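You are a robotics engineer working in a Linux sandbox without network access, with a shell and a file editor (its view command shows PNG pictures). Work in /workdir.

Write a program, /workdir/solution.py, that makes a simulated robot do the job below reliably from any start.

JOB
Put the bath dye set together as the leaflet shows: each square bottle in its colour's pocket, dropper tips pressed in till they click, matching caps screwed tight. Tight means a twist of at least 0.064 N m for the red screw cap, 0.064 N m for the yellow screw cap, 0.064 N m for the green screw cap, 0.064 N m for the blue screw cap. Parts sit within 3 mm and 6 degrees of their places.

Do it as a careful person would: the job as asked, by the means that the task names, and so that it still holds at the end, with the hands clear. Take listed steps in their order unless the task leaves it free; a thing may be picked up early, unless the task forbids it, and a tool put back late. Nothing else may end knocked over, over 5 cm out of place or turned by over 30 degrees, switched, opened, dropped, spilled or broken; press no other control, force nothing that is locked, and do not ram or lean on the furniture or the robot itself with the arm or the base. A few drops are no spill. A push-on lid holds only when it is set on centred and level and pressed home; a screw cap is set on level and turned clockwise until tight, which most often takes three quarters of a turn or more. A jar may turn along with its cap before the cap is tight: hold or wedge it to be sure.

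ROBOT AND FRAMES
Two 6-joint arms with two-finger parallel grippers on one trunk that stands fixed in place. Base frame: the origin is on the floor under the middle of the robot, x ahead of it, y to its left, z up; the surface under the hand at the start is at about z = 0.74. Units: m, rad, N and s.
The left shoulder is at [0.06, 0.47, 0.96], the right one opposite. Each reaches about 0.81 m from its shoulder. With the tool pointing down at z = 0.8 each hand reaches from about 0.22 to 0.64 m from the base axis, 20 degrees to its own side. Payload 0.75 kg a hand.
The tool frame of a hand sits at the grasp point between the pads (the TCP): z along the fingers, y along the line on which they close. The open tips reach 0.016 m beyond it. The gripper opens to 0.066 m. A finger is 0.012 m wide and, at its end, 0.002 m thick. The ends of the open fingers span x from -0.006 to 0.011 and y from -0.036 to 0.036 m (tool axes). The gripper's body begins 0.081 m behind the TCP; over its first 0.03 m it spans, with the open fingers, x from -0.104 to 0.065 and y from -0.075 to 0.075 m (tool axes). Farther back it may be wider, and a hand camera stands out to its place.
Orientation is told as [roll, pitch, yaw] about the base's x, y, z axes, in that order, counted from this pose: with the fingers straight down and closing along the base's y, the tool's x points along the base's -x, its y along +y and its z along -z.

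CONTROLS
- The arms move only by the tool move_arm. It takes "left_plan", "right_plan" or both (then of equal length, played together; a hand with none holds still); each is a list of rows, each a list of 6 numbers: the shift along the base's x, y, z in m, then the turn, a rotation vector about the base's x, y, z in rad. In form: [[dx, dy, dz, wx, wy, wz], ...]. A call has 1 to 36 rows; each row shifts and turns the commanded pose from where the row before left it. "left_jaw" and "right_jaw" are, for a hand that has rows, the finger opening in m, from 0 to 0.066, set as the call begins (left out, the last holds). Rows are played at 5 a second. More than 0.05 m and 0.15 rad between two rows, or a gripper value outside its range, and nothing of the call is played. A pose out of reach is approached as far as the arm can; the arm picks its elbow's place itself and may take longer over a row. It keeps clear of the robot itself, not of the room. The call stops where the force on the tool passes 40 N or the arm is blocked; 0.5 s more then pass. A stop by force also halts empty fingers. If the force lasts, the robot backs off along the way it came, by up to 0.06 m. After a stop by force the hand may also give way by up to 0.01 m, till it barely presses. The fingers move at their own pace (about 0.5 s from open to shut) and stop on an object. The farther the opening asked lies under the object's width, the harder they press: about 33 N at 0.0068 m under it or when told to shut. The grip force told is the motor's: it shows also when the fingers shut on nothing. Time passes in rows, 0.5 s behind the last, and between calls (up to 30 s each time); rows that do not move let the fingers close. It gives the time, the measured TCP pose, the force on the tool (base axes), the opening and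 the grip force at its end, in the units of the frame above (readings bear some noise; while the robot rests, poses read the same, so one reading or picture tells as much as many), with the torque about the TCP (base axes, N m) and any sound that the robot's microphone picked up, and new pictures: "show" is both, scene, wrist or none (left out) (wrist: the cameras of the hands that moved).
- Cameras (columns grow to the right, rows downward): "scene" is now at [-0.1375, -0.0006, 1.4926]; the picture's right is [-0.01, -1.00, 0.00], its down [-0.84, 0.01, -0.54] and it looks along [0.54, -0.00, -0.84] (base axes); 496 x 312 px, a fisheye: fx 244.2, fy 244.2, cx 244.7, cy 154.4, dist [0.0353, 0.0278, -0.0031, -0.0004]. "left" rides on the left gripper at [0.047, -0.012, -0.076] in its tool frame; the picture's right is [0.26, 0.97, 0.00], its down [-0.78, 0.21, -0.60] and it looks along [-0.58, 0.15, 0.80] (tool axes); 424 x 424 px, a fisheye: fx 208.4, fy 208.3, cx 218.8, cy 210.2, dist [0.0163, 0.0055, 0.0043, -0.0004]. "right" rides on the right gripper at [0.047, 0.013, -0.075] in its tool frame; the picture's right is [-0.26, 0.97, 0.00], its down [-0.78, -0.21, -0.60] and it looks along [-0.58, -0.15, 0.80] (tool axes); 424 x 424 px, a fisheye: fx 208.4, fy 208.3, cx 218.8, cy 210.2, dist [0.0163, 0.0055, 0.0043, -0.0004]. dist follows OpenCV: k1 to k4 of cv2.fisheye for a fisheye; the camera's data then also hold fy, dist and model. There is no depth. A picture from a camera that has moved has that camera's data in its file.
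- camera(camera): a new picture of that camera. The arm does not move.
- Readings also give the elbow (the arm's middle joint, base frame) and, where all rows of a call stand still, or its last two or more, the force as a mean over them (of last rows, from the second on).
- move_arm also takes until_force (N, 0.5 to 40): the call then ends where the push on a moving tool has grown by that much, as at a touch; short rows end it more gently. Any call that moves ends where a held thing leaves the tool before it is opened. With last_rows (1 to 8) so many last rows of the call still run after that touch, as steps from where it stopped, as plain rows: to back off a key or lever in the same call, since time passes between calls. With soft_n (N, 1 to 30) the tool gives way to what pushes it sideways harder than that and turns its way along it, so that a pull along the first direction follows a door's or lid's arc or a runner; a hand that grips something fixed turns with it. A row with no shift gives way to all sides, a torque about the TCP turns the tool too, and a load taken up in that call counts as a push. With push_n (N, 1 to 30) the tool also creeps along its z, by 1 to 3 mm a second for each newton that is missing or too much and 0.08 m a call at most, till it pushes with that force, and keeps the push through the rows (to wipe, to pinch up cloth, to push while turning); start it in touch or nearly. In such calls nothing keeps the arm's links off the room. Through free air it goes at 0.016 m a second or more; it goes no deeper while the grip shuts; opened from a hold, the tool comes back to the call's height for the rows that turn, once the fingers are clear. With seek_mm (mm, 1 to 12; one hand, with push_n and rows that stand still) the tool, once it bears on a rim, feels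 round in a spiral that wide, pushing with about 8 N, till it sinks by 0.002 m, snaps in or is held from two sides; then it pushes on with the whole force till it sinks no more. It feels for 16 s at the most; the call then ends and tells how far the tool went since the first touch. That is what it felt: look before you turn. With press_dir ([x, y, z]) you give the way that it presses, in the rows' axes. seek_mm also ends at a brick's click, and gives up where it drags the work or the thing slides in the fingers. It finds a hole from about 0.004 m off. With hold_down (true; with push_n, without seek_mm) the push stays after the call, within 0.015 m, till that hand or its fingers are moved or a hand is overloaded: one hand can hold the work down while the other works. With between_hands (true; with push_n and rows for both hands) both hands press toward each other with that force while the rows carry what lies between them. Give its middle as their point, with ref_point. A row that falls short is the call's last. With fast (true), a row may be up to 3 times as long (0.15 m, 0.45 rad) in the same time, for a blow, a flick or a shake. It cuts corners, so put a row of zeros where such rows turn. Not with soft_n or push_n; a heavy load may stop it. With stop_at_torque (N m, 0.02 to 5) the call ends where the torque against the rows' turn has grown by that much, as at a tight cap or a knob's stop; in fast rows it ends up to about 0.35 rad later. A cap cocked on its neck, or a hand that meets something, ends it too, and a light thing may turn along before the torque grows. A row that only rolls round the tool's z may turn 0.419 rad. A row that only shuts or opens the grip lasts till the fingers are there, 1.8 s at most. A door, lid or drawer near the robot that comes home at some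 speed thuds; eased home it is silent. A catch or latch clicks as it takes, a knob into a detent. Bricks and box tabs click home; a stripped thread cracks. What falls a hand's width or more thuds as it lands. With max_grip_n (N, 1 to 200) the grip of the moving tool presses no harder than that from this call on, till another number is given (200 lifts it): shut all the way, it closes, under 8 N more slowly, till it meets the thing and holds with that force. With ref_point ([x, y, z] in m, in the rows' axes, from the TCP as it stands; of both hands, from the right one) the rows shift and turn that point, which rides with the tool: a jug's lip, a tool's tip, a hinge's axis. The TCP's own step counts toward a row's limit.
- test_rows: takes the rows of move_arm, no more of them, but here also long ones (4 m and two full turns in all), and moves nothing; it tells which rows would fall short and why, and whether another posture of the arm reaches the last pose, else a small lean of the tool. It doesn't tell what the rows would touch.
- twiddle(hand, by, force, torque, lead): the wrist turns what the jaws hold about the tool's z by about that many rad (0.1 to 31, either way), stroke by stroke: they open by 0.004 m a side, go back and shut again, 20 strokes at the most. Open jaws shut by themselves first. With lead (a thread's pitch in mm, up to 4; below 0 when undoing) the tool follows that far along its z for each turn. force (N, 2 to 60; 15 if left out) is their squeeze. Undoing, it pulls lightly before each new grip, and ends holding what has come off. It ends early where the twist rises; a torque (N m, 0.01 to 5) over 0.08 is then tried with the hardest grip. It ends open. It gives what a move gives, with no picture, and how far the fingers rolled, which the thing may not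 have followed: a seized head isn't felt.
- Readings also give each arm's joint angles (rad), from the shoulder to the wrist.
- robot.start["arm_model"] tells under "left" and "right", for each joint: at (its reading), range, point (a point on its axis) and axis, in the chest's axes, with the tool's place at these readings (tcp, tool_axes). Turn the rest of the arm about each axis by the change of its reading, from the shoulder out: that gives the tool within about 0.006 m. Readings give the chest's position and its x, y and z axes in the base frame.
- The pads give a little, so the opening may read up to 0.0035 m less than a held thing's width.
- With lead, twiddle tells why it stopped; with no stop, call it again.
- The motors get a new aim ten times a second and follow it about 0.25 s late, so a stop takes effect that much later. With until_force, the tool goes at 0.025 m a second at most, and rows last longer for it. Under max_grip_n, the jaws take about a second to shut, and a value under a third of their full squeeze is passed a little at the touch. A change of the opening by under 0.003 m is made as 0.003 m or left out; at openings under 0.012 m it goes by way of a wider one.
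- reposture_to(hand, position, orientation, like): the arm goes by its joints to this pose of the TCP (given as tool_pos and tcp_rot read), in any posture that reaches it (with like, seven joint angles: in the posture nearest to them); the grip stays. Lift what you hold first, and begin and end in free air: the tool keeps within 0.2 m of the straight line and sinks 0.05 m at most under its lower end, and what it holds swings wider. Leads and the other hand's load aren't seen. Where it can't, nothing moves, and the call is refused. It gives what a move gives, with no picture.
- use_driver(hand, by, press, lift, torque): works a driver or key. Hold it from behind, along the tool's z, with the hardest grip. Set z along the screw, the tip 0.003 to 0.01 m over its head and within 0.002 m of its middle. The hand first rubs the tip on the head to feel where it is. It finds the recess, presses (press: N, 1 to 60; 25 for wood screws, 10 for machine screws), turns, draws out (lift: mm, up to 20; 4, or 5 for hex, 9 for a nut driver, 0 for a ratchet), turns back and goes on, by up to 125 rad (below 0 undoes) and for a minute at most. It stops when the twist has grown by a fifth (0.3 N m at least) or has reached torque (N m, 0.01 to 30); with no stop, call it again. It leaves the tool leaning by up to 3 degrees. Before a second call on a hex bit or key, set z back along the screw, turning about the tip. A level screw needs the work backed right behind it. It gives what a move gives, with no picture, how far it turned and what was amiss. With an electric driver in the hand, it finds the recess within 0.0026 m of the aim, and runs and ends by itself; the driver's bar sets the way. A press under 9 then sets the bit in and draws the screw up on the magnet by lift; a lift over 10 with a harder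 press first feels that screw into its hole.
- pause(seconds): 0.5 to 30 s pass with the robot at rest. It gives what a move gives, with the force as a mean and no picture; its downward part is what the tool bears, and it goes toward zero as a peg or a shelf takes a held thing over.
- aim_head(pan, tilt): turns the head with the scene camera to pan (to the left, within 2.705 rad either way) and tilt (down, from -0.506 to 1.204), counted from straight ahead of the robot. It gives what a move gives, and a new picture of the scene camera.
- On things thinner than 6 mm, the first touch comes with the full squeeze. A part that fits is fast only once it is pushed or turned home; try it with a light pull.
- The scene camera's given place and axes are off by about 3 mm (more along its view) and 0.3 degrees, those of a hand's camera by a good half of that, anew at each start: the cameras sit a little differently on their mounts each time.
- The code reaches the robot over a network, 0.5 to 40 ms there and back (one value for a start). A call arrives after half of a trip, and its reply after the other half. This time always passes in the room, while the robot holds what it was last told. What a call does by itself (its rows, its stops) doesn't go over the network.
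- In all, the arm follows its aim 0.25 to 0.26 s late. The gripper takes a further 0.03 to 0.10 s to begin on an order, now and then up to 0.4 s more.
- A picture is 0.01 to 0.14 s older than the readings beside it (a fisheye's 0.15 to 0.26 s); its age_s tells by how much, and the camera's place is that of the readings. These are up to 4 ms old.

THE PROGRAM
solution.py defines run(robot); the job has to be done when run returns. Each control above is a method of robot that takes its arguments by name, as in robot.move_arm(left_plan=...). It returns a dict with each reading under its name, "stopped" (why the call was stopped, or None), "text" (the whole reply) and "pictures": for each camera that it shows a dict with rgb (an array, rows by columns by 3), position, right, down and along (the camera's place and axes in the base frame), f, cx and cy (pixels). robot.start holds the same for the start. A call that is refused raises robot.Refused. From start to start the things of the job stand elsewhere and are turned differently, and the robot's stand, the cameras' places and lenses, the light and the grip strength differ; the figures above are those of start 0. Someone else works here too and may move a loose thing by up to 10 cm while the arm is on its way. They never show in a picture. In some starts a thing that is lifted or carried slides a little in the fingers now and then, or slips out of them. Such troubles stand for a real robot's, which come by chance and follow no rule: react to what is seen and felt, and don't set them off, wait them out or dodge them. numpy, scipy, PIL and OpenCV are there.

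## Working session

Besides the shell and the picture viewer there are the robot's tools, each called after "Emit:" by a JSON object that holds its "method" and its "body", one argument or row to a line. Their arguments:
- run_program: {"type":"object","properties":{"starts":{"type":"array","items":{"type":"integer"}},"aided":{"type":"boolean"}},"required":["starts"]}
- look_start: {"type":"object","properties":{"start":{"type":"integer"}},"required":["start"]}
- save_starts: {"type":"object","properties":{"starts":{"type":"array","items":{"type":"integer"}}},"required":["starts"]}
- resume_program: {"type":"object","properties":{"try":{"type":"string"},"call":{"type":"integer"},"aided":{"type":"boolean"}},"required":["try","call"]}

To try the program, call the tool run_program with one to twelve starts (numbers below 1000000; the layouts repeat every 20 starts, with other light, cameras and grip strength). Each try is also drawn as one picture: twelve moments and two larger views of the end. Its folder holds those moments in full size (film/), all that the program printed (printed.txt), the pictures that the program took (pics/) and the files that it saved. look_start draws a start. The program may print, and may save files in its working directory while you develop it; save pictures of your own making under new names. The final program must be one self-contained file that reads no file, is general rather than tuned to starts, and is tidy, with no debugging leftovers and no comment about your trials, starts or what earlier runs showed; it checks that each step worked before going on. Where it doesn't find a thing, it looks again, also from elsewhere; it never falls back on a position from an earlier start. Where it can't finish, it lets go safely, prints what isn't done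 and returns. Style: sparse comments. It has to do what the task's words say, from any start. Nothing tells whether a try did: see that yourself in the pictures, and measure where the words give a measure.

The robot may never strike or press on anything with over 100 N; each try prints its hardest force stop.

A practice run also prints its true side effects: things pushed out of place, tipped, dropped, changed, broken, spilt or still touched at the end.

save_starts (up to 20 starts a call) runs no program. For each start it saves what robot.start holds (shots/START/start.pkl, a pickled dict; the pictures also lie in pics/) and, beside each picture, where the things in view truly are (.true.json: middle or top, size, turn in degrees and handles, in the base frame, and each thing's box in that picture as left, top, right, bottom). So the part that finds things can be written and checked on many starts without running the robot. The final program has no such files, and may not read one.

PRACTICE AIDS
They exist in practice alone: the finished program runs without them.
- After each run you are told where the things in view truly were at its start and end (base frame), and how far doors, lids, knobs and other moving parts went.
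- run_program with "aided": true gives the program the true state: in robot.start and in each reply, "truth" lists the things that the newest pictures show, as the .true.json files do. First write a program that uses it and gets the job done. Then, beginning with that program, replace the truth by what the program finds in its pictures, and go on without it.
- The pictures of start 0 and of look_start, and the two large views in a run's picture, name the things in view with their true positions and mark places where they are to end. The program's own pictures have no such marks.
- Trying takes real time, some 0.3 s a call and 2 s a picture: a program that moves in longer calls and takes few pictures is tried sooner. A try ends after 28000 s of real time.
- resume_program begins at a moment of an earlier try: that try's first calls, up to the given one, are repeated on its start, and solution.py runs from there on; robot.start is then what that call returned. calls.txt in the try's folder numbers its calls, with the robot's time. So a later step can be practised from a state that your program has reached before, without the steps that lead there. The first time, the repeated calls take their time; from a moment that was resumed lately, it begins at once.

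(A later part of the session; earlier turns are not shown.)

```bash
cd /workdir && grep -n -v "scan\|SNAP" runs/024_start7/printed.txt | cut -c1-200 | sed -n 1,150p
```

```text
7:[351 385.0]    noted [('dropper tip of the red', [341.0, -273.0]), ('dropper tip of the yel', [339.0, -386.0]), ('dropper tip of the gre', [341.0, -330.0]), ('dropper tip of the blu', [340.0, -444.0
8:[351 385.0] == pick right dropper tip of the red bottle [ 340.51 -272.6   754.8 ] yaw 0.0
9:[352 389.9]    open right p [ 293.6  -337.89  927.51] F [3.8, 2.2, 0.9] Mz -0.01 gap 32.0 g 0.0
11:[355 397.3]    v1 fit sight 89/100 at [ 338.43 -272.23  758.33] moved [ 0.28 -0.42  3.53] [-0.03 -0.08  0.  ]
12:[355 397.3]       in tool [45.92 -1.27 65.4 ] dropper tip [0.334, -0.273, 0.764] y-90 t0; dropper tip [0.334, -0.329, 0.764] y-90 t0; dropper tip [0.334, -0.385, 0.764] y-90 t0; dropper tip [0.333,
13:[358 400.8]    settled right p [ 335.15 -271.91  802.19] err [ 0.12  0.32 -2.14] [-0.06  0.18 -0.3 ] F [1.6, 1.0, 2.4] Mz 0.06 gap 32.0 g 0.0
15:[360 401.8]    v2 fit sight 94/101 at [ 338.71 -272.48  759.5 ] moved [ 0.28 -0.25  1.17] [ 0.01 -0.1   0.  ]
16:[360 401.8]       in tool [ 4.13  0.19 42.17] 
17:[363 405.2]    settled right p [ 335.23 -272.67  778.68] err [-0.07 -0.19 -0.32] [ 0.05  0.29 -0.  ] F [-3.8, -2.6, 2.4] Mz 0.02 gap 32.0 g 0.0
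18:[364 406.8]    shut right p [ 336.42 -272.13  778.81] F [-2.4, -2.0, 2.2] Mz 0.0 gap 11.7 g 23.7
19:[365 408.3] == put_down right dropper tip of the red bottle [ 338.71 -272.48  759.5 ] yaw -180.0
20:[370 418.7]    v3 fit sight_load 29/41 at [258.91  54.31 768.19] moved [-0.15  0.36  0.43] [-0.01  0.13 -0.  ]
21:[370 418.7]       held [ 3.72  0.36 18.73] [ 0.01  0.13 -0.  ] | [([0.258, 0.054, 0.773], 2)]
22:[371 420.2]       start foot err [ 0.8   0.34 14.92] sag [-0.15 26.28  7.   -1.77 -0.26 -1.43] play [ 2.98 22.88  6.93  2.36  2.78  3.14]
23:[372 420.9]       step foot err [ 0.24  0.   13.32] [ 0.1   0.18 -0.22] F [2.1, 2.9, 1.0] q-aim [ -0.54   0.69  14.55  -4.17 -11.6    5.25]
24:[373 421.7]       step foot err [ 0.23  0.31 10.92] [ 0.1   0.18 -0.22] F [0.2, 1.2, 2.1] q-aim [ 0.04  0.66  4.92 -5.14  3.97  6.09]
25:[374 422.4]       step foot err [0.04 0.38 8.72] [ 0.22  0.13 -0.21] F [0.9, 1.1, 3.7] q-aim [ 0.23 -3.31 12.1  -3.49 -2.69  5.96]
26:[375 423.2]       step foot err [0.26 0.85 8.53] [ 0.34  0.07 -0.21] F [0.9, 4.2, 12.1] q-aim [-0.17 -8.3   7.02 -0.43  3.45  5.27]
27:[375 423.2]    lowered left 8.5 right p [264.98  57.3  770.06] err [0.3  0.66 8.52] [ 0.34  0.07 -0.21] F [0.9, 4.2, 12.1] Mz 0.02 gap 11.7 g 23.8
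28:[377 425.1]    open right p [264.88  57.4  770.26] F [0.7, 1.5, -0.6] Mz -0.01 gap 31.7 g 0.0
30:[378 426.6] == pick left dropper tip of the red bottle [261.28  57.78 750.8 ] yaw 0.0
31:[380 432.7]    open left p [217.79 400.49 986.34] F [0.5, 1.4, -1.9] Mz 0.03 gap 32.2 g 0.1
33:[384 437.9]    v4 fit sight 97/102 at [260.48  56.16 752.13] moved [-0.01 -0.06  1.33] [-0.03 -0.03 -0.  ]
34:[384 437.9]       in tool [47.72 -1.3  68.11] dropper tip [0.26, 0.057, 0.756] y90 t0; dropper tip [0.336, -0.328, 0.764] y-91 t0; dropper tip [0.335, -0.384, 0.764] y-91 t0; dropper tip [0.334, -0
35:[386 440.7]    settled left p [263.84  55.48 797.47] err [-0.04 -0.69 -0.66] [ 0.19 -0.04  0.18] F [0.1, 0.6, -2.9] Mz -0.04 gap 32.2 g 0.1
37:[388 441.7]    v5 fit sight 91/105 at [259.61  55.96 751.36] moved [-0.88 -0.21 -0.78] [-0.11 -0.07 -0.  ]
38:[388 441.7]       in tool [ 4.17  1.13 46.81] 
39:[391 445.1]    settled left p [262.63  55.65 771.23] err [-0.38 -0.3   0.37] [-0.31 -0.09 -0.28] F [-0.7, 1.0, 1.5] Mz -0.04 gap 32.2 g 0.0
40:[392 446.6]    shut left p [262.13  56.04 769.64] F [0.1, -1.9, 7.0] Mz 0.0 gap 11.7 g 24.7
41:[393 448.2] == place left dropper tip of the red bottle [259.61  55.96 751.36] yaw -0.0
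42:[396 451.7]    v6 fit sight_load 21/34 at [349.7   63.42 856.74] moved [ 0.01 -0.11  1.37] [ 0.01  0.15 -0.  ]
43:[396 451.7]       held [ 3.04 -0.12 18.5 ] [-0.    0.15 -0.  ] | [([0.351, 0.064, 0.861], 0)]
44:[396 451.7]    v6 fit sight_stand 241/271 at [332.44 -30.48 773.8 ] moved [-2.29 -0.56 -1.28] [ 0.21 -0.07  0.14]
45:[396 451.7]    v6 fit sight_socket 146/216 at [345.49  61.6  750.01] moved [ 0.19 -0.39 -0.01] [-0.    0.01 -0.15]
46:[396 451.7]       off centre [0.38 0.21]
47:[397 453.1]    settled left p [348.57  60.77 863.23] err [ 0.11 -0.5  -1.3 ] [-0.16  0.13 -0.01] F [0.3, -1.6, 2.7] Mz 0.01 gap 11.7 g 23.9
48:[399 454.1]    v7 fit sight_load 30/37 at [345.25  60.89 844.61] moved [-0.19 -0.05  0.29] [0.   0.17 0.  ]
49:[399 454.1]       held [ 3.23 -0.17 18.21] [ 0.    0.32 -0.  ] | [([0.346, 0.061, 0.849], 0)]
50:[399 454.1]    v7 fit sight_stand 224/234 at [332.63 -30.52 774.09] moved [ 0.19 -0.04  0.29] [-0.02 -0.07  0.04]
51:[399 454.1]    v7 fit sight_socket 106/159 at [345.69  61.59 750.29] moved [ 0.24 -0.36  0.  ] [ 0.01 -0.01  0.57]
52:[399 454.1]       off centre [0.35 0.26]
53:[399 454.1]    settled left p [348.47  60.87 862.83] err [-0.18 -0.49 -0.7 ] [-0.08  0.37 -0.04] F [0.9, -0.5, 1.9] Mz -0.01 gap 11.7 g 23.6
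54:[399 454.1]       start foot err [-0.4  -0.57 20.52] sag [-2.84 21.58  1.92  2.08  4.46 -4.19] play [ 3.04 16.63  6.89  2.16  3.66  2.74]
55:[400 455.2]       step foot err [ 0.09  0.1  19.  ] [ 0.03  0.2  -0.04] F [-2.7, 2.5, 0.9] q-aim [-2.74  3.91  5.62  3.42 -0.12 -7.18]
56:[401 455.9]       step foot err [-0.43  0.11 15.01] [0.26 0.25 0.03] F [-0.7, 2.8, 1.2] q-aim [-1.26  5.16  3.24 -1.56  6.87 -2.49]
57:[402 456.7]       step foot err [ 0.09 -0.65 13.41] [0.15 0.25 0.03] F [-0.8, 1.2, 0.9] q-aim [-3.35  3.15  0.46  6.86  8.88 -5.26]
58:[403 457.4]       step foot err [ 1.09 -0.59 10.4 ] [0.26 0.07 0.1 ] F [-2.7, 4.3, -0.1] q-aim [-2.88  2.88  2.41  1.72  2.47 -1.6 ]
59:[404 458.1]       step foot err [-0.66  0.59  6.92] [0.84 0.34 0.04] F [-3.0, 4.7, 0.7] q-aim [-0.43  3.6   2.41 -4.84  3.39  3.56]
60:[405 458.9]       step foot err [-0.95  0.07  6.62] [ 0.79  0.34 -0.01] F [-2.7, 4.5, 5.1] q-aim [-2.02 -1.68  1.76  5.75 14.2  -3.34]
61:[405 458.9]    lowered left 6.6 left p [347.9   61.06 848.93] err [-0.78 -0.33  6.6 ] [ 0.79  0.34 -0.01] F [-2.7, 4.5, 5.1] Mz -0.02 gap 11.7 g 24.2
62:[406 459.6]       bear 8 left p [348.01  60.48 849.12] err [ 0.11 -0.59  0.19] [-0.06 -0.23  0.06] F [0.0, 0.8, 10.2] Mz 0.0 gap 11.7 g 24.0 q5 0.94
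63:[407 460.4] move_arm TEXT heard: snap
64:[407 460.4]       bear 11 left p [347.31  60.87 847.72] err [-0.7  0.4 -1.4] [ 0.    0.06 -0.05] F [1.6, -2.1, 12.7] Mz -0.03 gap 11.7 g 23.6 q5 0.94
65:[409 462.1]    open left p [346.41  61.17 846.42] F [2.0, -4.6, 0.5] Mz -0.02 gap 26.7 g 0.0
67:[410 463.7] == pick right dropper tip of the yellow bottle [ 338.95 -386.07  754.8 ] yaw 0.0
69:[414 474.9]    v8 fit sight 92/99 at [ 339.6  -384.06  758.17] moved [-0.14 -0.33  3.37] [-0.05 -0.02  0.  ]
70:[414 474.9]       in tool [49.24 -3.13 64.96] dropper tip [0.345, 0.062, 0.834] y87 t0; dropper tip [0.336, -0.328, 0.764] y-91 t0; dropper tip [0.335, -0.384, 0.764] y-91 t0; dropper tip [0.334, -
71:[418 479.4]    settled right p [ 337.53 -383.85  805.31] err [1.33 0.21 1.14] [ 0.07 -0.29 -0.  ] F [2.6, -0.1, -2.3] Mz 0.02 gap 31.7 g 0.0
73:[420 480.4]    v9 fit sight 91/101 at [ 339.97 -384.25  759.05] moved [ 0.37 -0.19  0.88] [-0.05 -0.05  0.  ]
74:[420 480.4]       in tool [ 1.67  0.48 46.59] 
75:[425 485.3]    settled right p [ 336.88 -383.97  781.51] err [0.31 0.27 2.95] [ 0.06 -0.26 -0.16] F [-2.0, 0.7, -3.6] Mz -0.08 gap 31.7 g 0.0
76:[426 486.8]    shut right p [ 338.37 -383.69  783.02] F [-0.1, 0.9, 0.5] Mz -0.01 gap 11.6 g 23.3
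77:[427 488.2] == place right dropper tip of the yellow bottle [ 339.97 -384.25  759.05] yaw -180.0
78:[430 493.3]    v10 fit sight_load 39/44 at [338.53  -4.25 845.37] moved [-0.02 -0.37 -0.02] [ 0.02 -0.15  0.  ]
79:[430 493.3]       held [ 2.99  0.37 22.5 ] [ 0.03  0.15 -0.  ] | [([0.334, -0.004, 0.849], 1)]
80:[430 493.3]    v10 fit sight_stand 209/255 at [335.15 -29.58 774.47] moved [2.52 0.94 0.38] [-0.22 -0.15 -0.19]
81:[430 493.3]    v10 fit sight_socket 137/194 at [344.51   1.07 750.47] moved [-0.1   0.21  0.03] [-0.04 -0.01 -0.2 ]
82:[430 493.3]       off centre [-0.2  -0.11]
83:[435 497.9]    settled right p [341.64   1.3  868.81] err [ 0.53 -0.55 -0.12] [0.01 0.03 0.24] F [-4.5, -7.6, -0.2] Mz 0.02 gap 11.6 g 24.6
84:[437 499.0]    v11 fit sight_load 14/43 at [345.06   1.45 843.95] moved [ 0.36 -0.31 -2.67] [0.02 0.09 0.  ]
85:[437 499.0]       held [ 2.99  0.37 22.5 ] [ 0.03  0.15 -0.  ] | [([0.341, 0.002, 0.85], 1)]
86:[437 499.0]    v11 fit sight_stand 196/196 at [335.03 -29.24 774.58] moved [-0.12  0.35  0.11] [-0.02 -0.03  0.05]
87:[437 499.0]    v11 fit sight_socket 116/159 at [344.52   1.26 750.54] moved [ 0.04  0.06 -0.02] [-0.03  0.   -0.16]
88:[437 499.0]       off centre [-0.06  0.04]
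89:[437 499.0]    settled right p [341.73   2.3  869.11] err [0.65 0.21 1.07] [0.14 0.11 0.18] F [-4.9, -8.8, 0.2] Mz 0.04 gap 11.6 g 23.7
90:[437 499.0]       start foot err [ 0.49  0.35 22.26] sag [-0.76 26.14 13.29  3.83 -3.83 -4.6 ] play [ 3.02 21.8   7.24  2.36  2.69  3.1 ]
91:[438 500.2]       step foot err [-0.43 -1.1  20.99] [-0.24  0.52 -0.04] F [-5.4, -7.8, -0.2] q-aim [-1.82  5.95 11.18  3.15  0.25 -8.34]
92:[439 500.9]       step foot err [ 0.   -0.8  19.68] [-0.24  0.64 -0.04] F [-3.7, -6.8, 0.9] q-aim [-1.88  5.01  9.33  2.68  7.27 -2.23]
93:[440 501.6]       step foot err [ 0.03 -0.5  16.96] [-0.24  0.75 -0.04] F [-3.2, -6.7, 0.3] q-aim [-1.27  4.47 13.35  1.43  0.82 -1.36]
94:[441 502.4]       step foot err [ 0.33  0.61 15.76] [-0.07  0.75  0.08] F [-3.1, -3.1, 1.5] q-aim [-0.79  2.49 10.86  1.67  0.07 -3.15]
95:[442 503.1]       step foot err [-0.5  -0.73 11.1 ] [-0.62  1.17 -0.19] F [-5.0, -8.9, -0.1] q-aim [-1.28  7.31  9.94  5.66  1.63 -5.17]
96:[443 503.9]       step foot err [ 0.79  0.56 10.55] [-0.34  0.82 -0.19] F [-1.5, -2.1, 0.8] q-aim [-0.41  2.7  13.59  1.87 -2.65  2.78]
97:[444 504.6]       step foot err [0.56 0.29 9.22] [-0.46  1.05 -0.02] F [-1.9, -2.4, 1.7] q-aim [-1.66  1.09 10.63  2.18 -3.57 -2.19]
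98:[445 505.4]       step foot err [ 0.8  -0.25  7.6 ] [-0.52  1.16 -0.01] F [-0.8, -2.1, 1.8] q-aim [-2.15 -2.21 14.8   1.24 -2.25 -3.63]
99:[446 506.1]       step foot err [ 1.   -0.46  7.08] [-0.51  1.33 -0.13] F [-3.9, -5.6, 5.4] q-aim [-2.38 -5.86 11.74  0.57  2.49 -0.62]
100:[446 506.1]    lowered left 7.1 right p [342.96   1.89 853.97] err [ 1.78 -0.16  7.13] [-0.51  1.33 -0.13] F [-3.9, -5.6, 5.4] Mz 0.01 gap 11.6 g 23.7
101:[447 506.9]       bear 8 right p [343.36   1.99 853.89] err [ 0.4   0.11 -0.09] [-0.01 -0.11  0.12] F [-2.6, -1.8, 8.3] Mz -0.02 gap 11.6 g 23.9 q5 -2.10
102:[448 507.6]       bear 11 right p [343.16   1.59 853.78] err [-0.19 -0.4  -0.1 ] [-0.11  0.    0.  ] F [-6.0, -5.4, 10.3] Mz 0.01 gap 11.6 g 24.7 q5 -2.09
103:[449 508.4]       bear 14 right p [343.46   1.7  853.59] err [ 0.3   0.1  -0.19] [-0.   -0.06  0.06] F [1.2, 4.9, 15.0] Mz 0.02 gap 11.6 g 23.7 q5 -2.10
104:[450 509.1] move_arm TEXT heard: snap
105:[450 509.1]       bear 17 right p [343.17   1.5  852.48] err [-0.3  -0.2  -1.11] [-0.11  0.06 -0.05] F [-2.1, -1.2, 14.3] Mz -0.03 gap 11.6 g 23.9 q5 -2.09
106:[452 511.2]    open right p [342.96   1.6  852.69] F [-1.7, -0.6, -0.1] Mz -0.04 gap 26.5 g 0.0
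108:[453 512.8] == pick right dropper tip of the green bottle [ 340.61 -330.32  754.8 ] yaw 0.0
110:[456 517.8]    v12 fit sight 94/99 at [ 340.2  -327.89  757.93] moved [ 0.4  -0.83  3.13] [-0.04 -0.05  0.  ]
111:[456 517.8]       in tool [41.66 -0.87 70.83] dropper tip [0.345, 0.062, 0.834] y87 t0; dropper tip [0.336, -0.328, 0.764] y-91 t0; dropper tip [0.334, -0.44, 0.764] y-91 t0
112:[457 519.8]    settled right p [ 337.06 -326.29  805.28] err [0.26 1.61 1.35] [ 0.35 -0.49 -0.03] F [-3.9, -2.2, 0.3] Mz -0.03 gap 32.4 g 0.0
114:[459 520.8]    v13 fit sight 90/100 at [ 340.48 -327.81  759.04] moved [0.28 0.08 1.12] [-0.05 -0.09 -0.  ]
115:[459 520.8]       in tool [ 2.04  2.29 46.03] 
116:[464 525.6]    settled right p [ 336.21 -328.91  779.02] err [-0.87 -1.1   0.47] [-0.16  0.29 -0.07] F [-0.2, -0.4, 1.9] Mz -0.02 gap 32.4 g 0.2
117:[465 527.1]    shut right p [ 336.   -328.99  778.63] F [2.4, -0.1, 9.2] Mz -0.02 gap 11.7 g 24.4
118:[466 528.7] == place right dropper tip of the green bottle [ 340.48 -327.81  759.04] yaw -180.0
119:[469 533.2]    v14 fit sight_load 34/44 at [338.74 -64.65 843.72] moved [ 0.35 -0.29 -0.54] [ 0.   -0.16  0.  ]
120:[469 533.2]       held [ 4.74  0.26 20.5 ] [0.01 0.16 0.  ] | [([0.335, -0.065, 0.849], 1)]
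121:[469 533.2]    v14 fit sight_stand 200/200 at [334.9  -29.48 774.73] moved [-0.14 -0.25  0.15] [ 0.09 -0.    0.01]
122:[469 533.2]    v14 fit sight_socket 110/174 at [341.22 -60.35 750.75] moved [ 0.57  0.54 -0.03] [-0.04  0.04 -0.37]
123:[469 533.2]       off centre [-0.57  0.54]
124:[470 534.7]    settled right p [336.99 -60.16 866.27] err [ 0.97 -0.44 -1.  ] [-0.13  0.16  0.04] F [-0.6, 0.1, -2.5] Mz 0.04 gap 11.7 g 23.7
125:[472 535.8]    v15 fit sight_load 19/44 at [342.95 -59.74 844.81] moved [ 0.32 -0.12 -1.8 ] [0.01 0.05 0.  ]
126:[472 535.8]       held [ 5.07  0.37 22.3 ] [ 0.02  0.11 -0.  ] | [([0.339, -0.06, 0.852], 0)]
127:[472 535.8]    v15 fit sight_stand 184/184 at [335.09 -29.39 774.83] moved [0.2  0.09 0.09] [ 0.06 -0.04 -0.06]
128:[472 535.8]    v15 fit sight_socket 99/149 at [341.35 -60.25 750.81] moved [ 0.52  0.53 -0.04] [-0.03  0.02 -0.23]
129:[472 535.8]       off centre [-0.56  0.49]
130:[474 537.5]    settled right p [334.57 -60.43 868.11] err [-1.15 -0.83 -0.02] [-0.01 -0.14  0.16] F [4.5, 7.0, -0.8] Mz -0.01 gap 11.7 g 23.9
131:[474 537.5]       start foot err [-1.19 -0.83 21.2 ] sag [-2.23 21.75  8.99  0.59 -0.05 -3.84] play [ 2.94 21.74  7.21  2.31  2.62  2.92]
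132:[475 538.3]       step foot err [-0.28  0.31 19.88] [ 0.06 -0.54 -0.4 ] F [-1.4, -1.8, 1.2] q-aim [-0.01  0.93  8.57 -0.26  2.15  3.7 ]
133:[476 539.0]       step foot err [-0.06  0.78 16.16] [-0.06 -0.42 -0.11] F [-0.9, -2.8, 2.2] q-aim [-2.41  3.57  6.84  5.53  1.55 -0.16]
134:[477 539.8]       step foot err [ 0.04  0.99 13.96] [-0.06 -0.42 -0.1 ] F [-1.4, -1.8, 2.1] q-aim [-2.17  1.22 10.3   5.18 -2.58  0.1 ]
135:[478 540.5]       step foot err [-0.88 -0.75  8.88] [-0.68  0.    0.14] F [-3.3, -5.7, 0.6] q-aim [-2.69  5.62  8.56  5.4   2.17 -5.22]
136:[479 541.3]       step foot err [-1.15 -0.8   4.86] [-0.96  0.13  0.15] F [-4.3, -5.1, 0.8] q-aim [-1.41  8.58  7.35  3.41  8.85 -8.85]
137:[480 542.0]       step foot err [-0.5  -0.11  3.38] [-0.85  0.01  0.16] F [-3.1, -5.3, 1.6] q-aim [ -2.29   5.54   8.89   4.66   6.16 -10.31]
138:[481 542.8]       step foot err [0.29 1.06 3.31] [-0.57 -0.16  0.16] F [-1.6, -3.8, 4.3] q-aim [ -2.3   -0.24   8.73   4.66   2.05 -10.28]
139:[482 543.5]       step foot err [0.54 1.03 3.23] [-0.55 -0.27 -0.36] F [-2.5, -6.0, 6.9] q-aim [-1.97 -6.55  9.79  2.91 -4.43 -0.23]
140:[482 543.5]    lowered left 3.2 right p [336.22 -58.21 850.13] err [0.39 1.39 3.2 ] [-0.55 -0.27 -0.36] F [-2.5, -6.0, 6.9] Mz 0.04 gap 11.7 g 23.9
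141:[483 544.2]       bear 8 right p [336.33 -58.31 850.03] err [ 0.11 -0.1  -0.1 ] [-0.11  0.   -0.  ] F [-1.3, -4.6, 11.3] Mz -0.01 gap 11.7 g 24.0 q5 -2.12
142:[484 545.0] move_arm TEXT heard: snap
143:[484 545.0]       bear 11 right p [336.53 -58.9  848.94] err [ 0.2  -0.59 -1.09] [-0.01 -0.11  0.12] F [2.1, 0.9, 15.2] Mz 0.0 gap 11.7 g 24.0 q5 -2.12
144:[486 547.3]    open right p [336.43 -59.   849.04] F [-0.4, 0.2, -0.3] Mz -0.03 gap 26.7 g 0.0
146:[487 548.9] == pick right dropper tip of the blue bottle [ 340.2  -443.99  754.8 ] yaw 0.0
148:[490 554.0]    v16 fit sight 89/99 at [ 339.22 -441.11  758.32] moved [-0.17 -0.35  3.52] [-0.04 -0.04  0.  ]
149:[490 554.0]       in tool [43.49 -1.85 69.18] dropper tip [0.345, 0.062, 0.834] y87 t0; dropper tip [0.334, -0.441, 0.764] y-91 t0
150:[491 555.8]    settled right p [ 337.35 -442.27  803.78] err [ 1.5  -1.64 -0.54] [-0.23 -0.05  0.1 ] F [-4.0, -0.5, 1.8] Mz -0.05 gap 31.7 g 0.1
152:[493 556.8]    v17 fit sight 91/101 at [ 339.59 -441.5   758.81] moved [ 0.37 -0.39  0.49] [ 0.08 -0.09 -0.  ]
153:[493 556.8]       in tool [ 0.9  -1.16 43.87] 
154:[498 562.0]    settled right p [ 335.16 -440.64  777.25] err [-1.07  0.38 -1.05] [0.02 0.   0.18] F [-2.7, -1.0, 2.6] Mz -0.03 gap 31.7 g 0.2
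155:[499 563.6]    shut right p [ 334.26 -440.66  776.94] F [-3.0, -0.8, 2.0] Mz -0.04 gap 11.3 g 24.3
156:[500 565.1] == place right dropper tip of the blue bottle [ 339.59 -441.5   758.81] yaw 171.9
157:[503 570.1]    v18 fit sight_load 31/41 at [ 334.45 -126.29  852.26] moved [-0.35  0.07  0.14] [-0.    0.08 -0.  ]
158:[503 570.1]       held [ 4.16 -0.05 18.3 ] [-0.01 -0.08  0.  ] | [([0.331, -0.127, 0.857], 1)]
159:[503 570.1]    v18 fit sight_stand 205/217 at [335.03 -29.72 774.68] moved [-0.06 -0.33 -0.14] [0.01 0.04 0.09]
160:[503 570.1]    v18 fit sight_socket 131/195 at [ 337.75 -122.24  750.63] moved [ 0.59  0.75 -0.03] [-0.07  0.02 -0.11]
161:[503 570.1]       off centre [-0.78  0.55]
162:[504 571.5]    settled right p [ 333.39 -122.04  862.59] err [ 0.35  0.05 -2.35] [ 0.13  0.06 -0.56] F [-1.2, -1.4, 1.3] Mz -0.01 gap 11.4 g 24.2
163:[506 572.6]    v19 fit sight_load 18/41 at [ 337.75 -122.04  843.86] moved [-0.11  0.04 -0.37] [0.   0.07 0.  ]
164:[506 572.6]       held [ 4.04 -0.08 18.67] [-0.01 -0.15  0.  ] | [([0.335, -0.123, 0.849], 0)]
165:[506 572.6]    v19 fit sight_stand 189/191 at [335.07 -29.6  774.97] moved [0.04 0.12 0.29] [ 0.02 -0.04 -0.07]
166:[506 572.6]    v19 fit sight_socket 104/157 at [ 337.64 -122.17  750.89] moved [ 0.53  0.7  -0.03] [-0.04  0.03  0.09]
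167:[506 572.6]       off centre [-0.73  0.49]
168:[506 572.6]    settled right p [ 333.58 -121.93  862.5 ] err [ 0.64  0.15 -2.06] [ 0.23  0.05 -0.49] F [-1.6, -0.7, 1.8] Mz 0.0 gap 11.3 g 24.1
169:[506 572.6]       start foot err [ 0.5   0.22 19.13] sag [-2.29 16.97 10.36  4.96 -4.8  -6.19] play [ 2.92 21.23  7.16  1.98  2.76  2.74]
170:[507 573.6]       step foot err [ 0.44 -0.12 17.21] [ 0.11  0.17 -0.26] F [0.0, -0.4, 1.9] q-aim [ -2.89  -3.28  10.81   2.25 -10.07   0.76]
```

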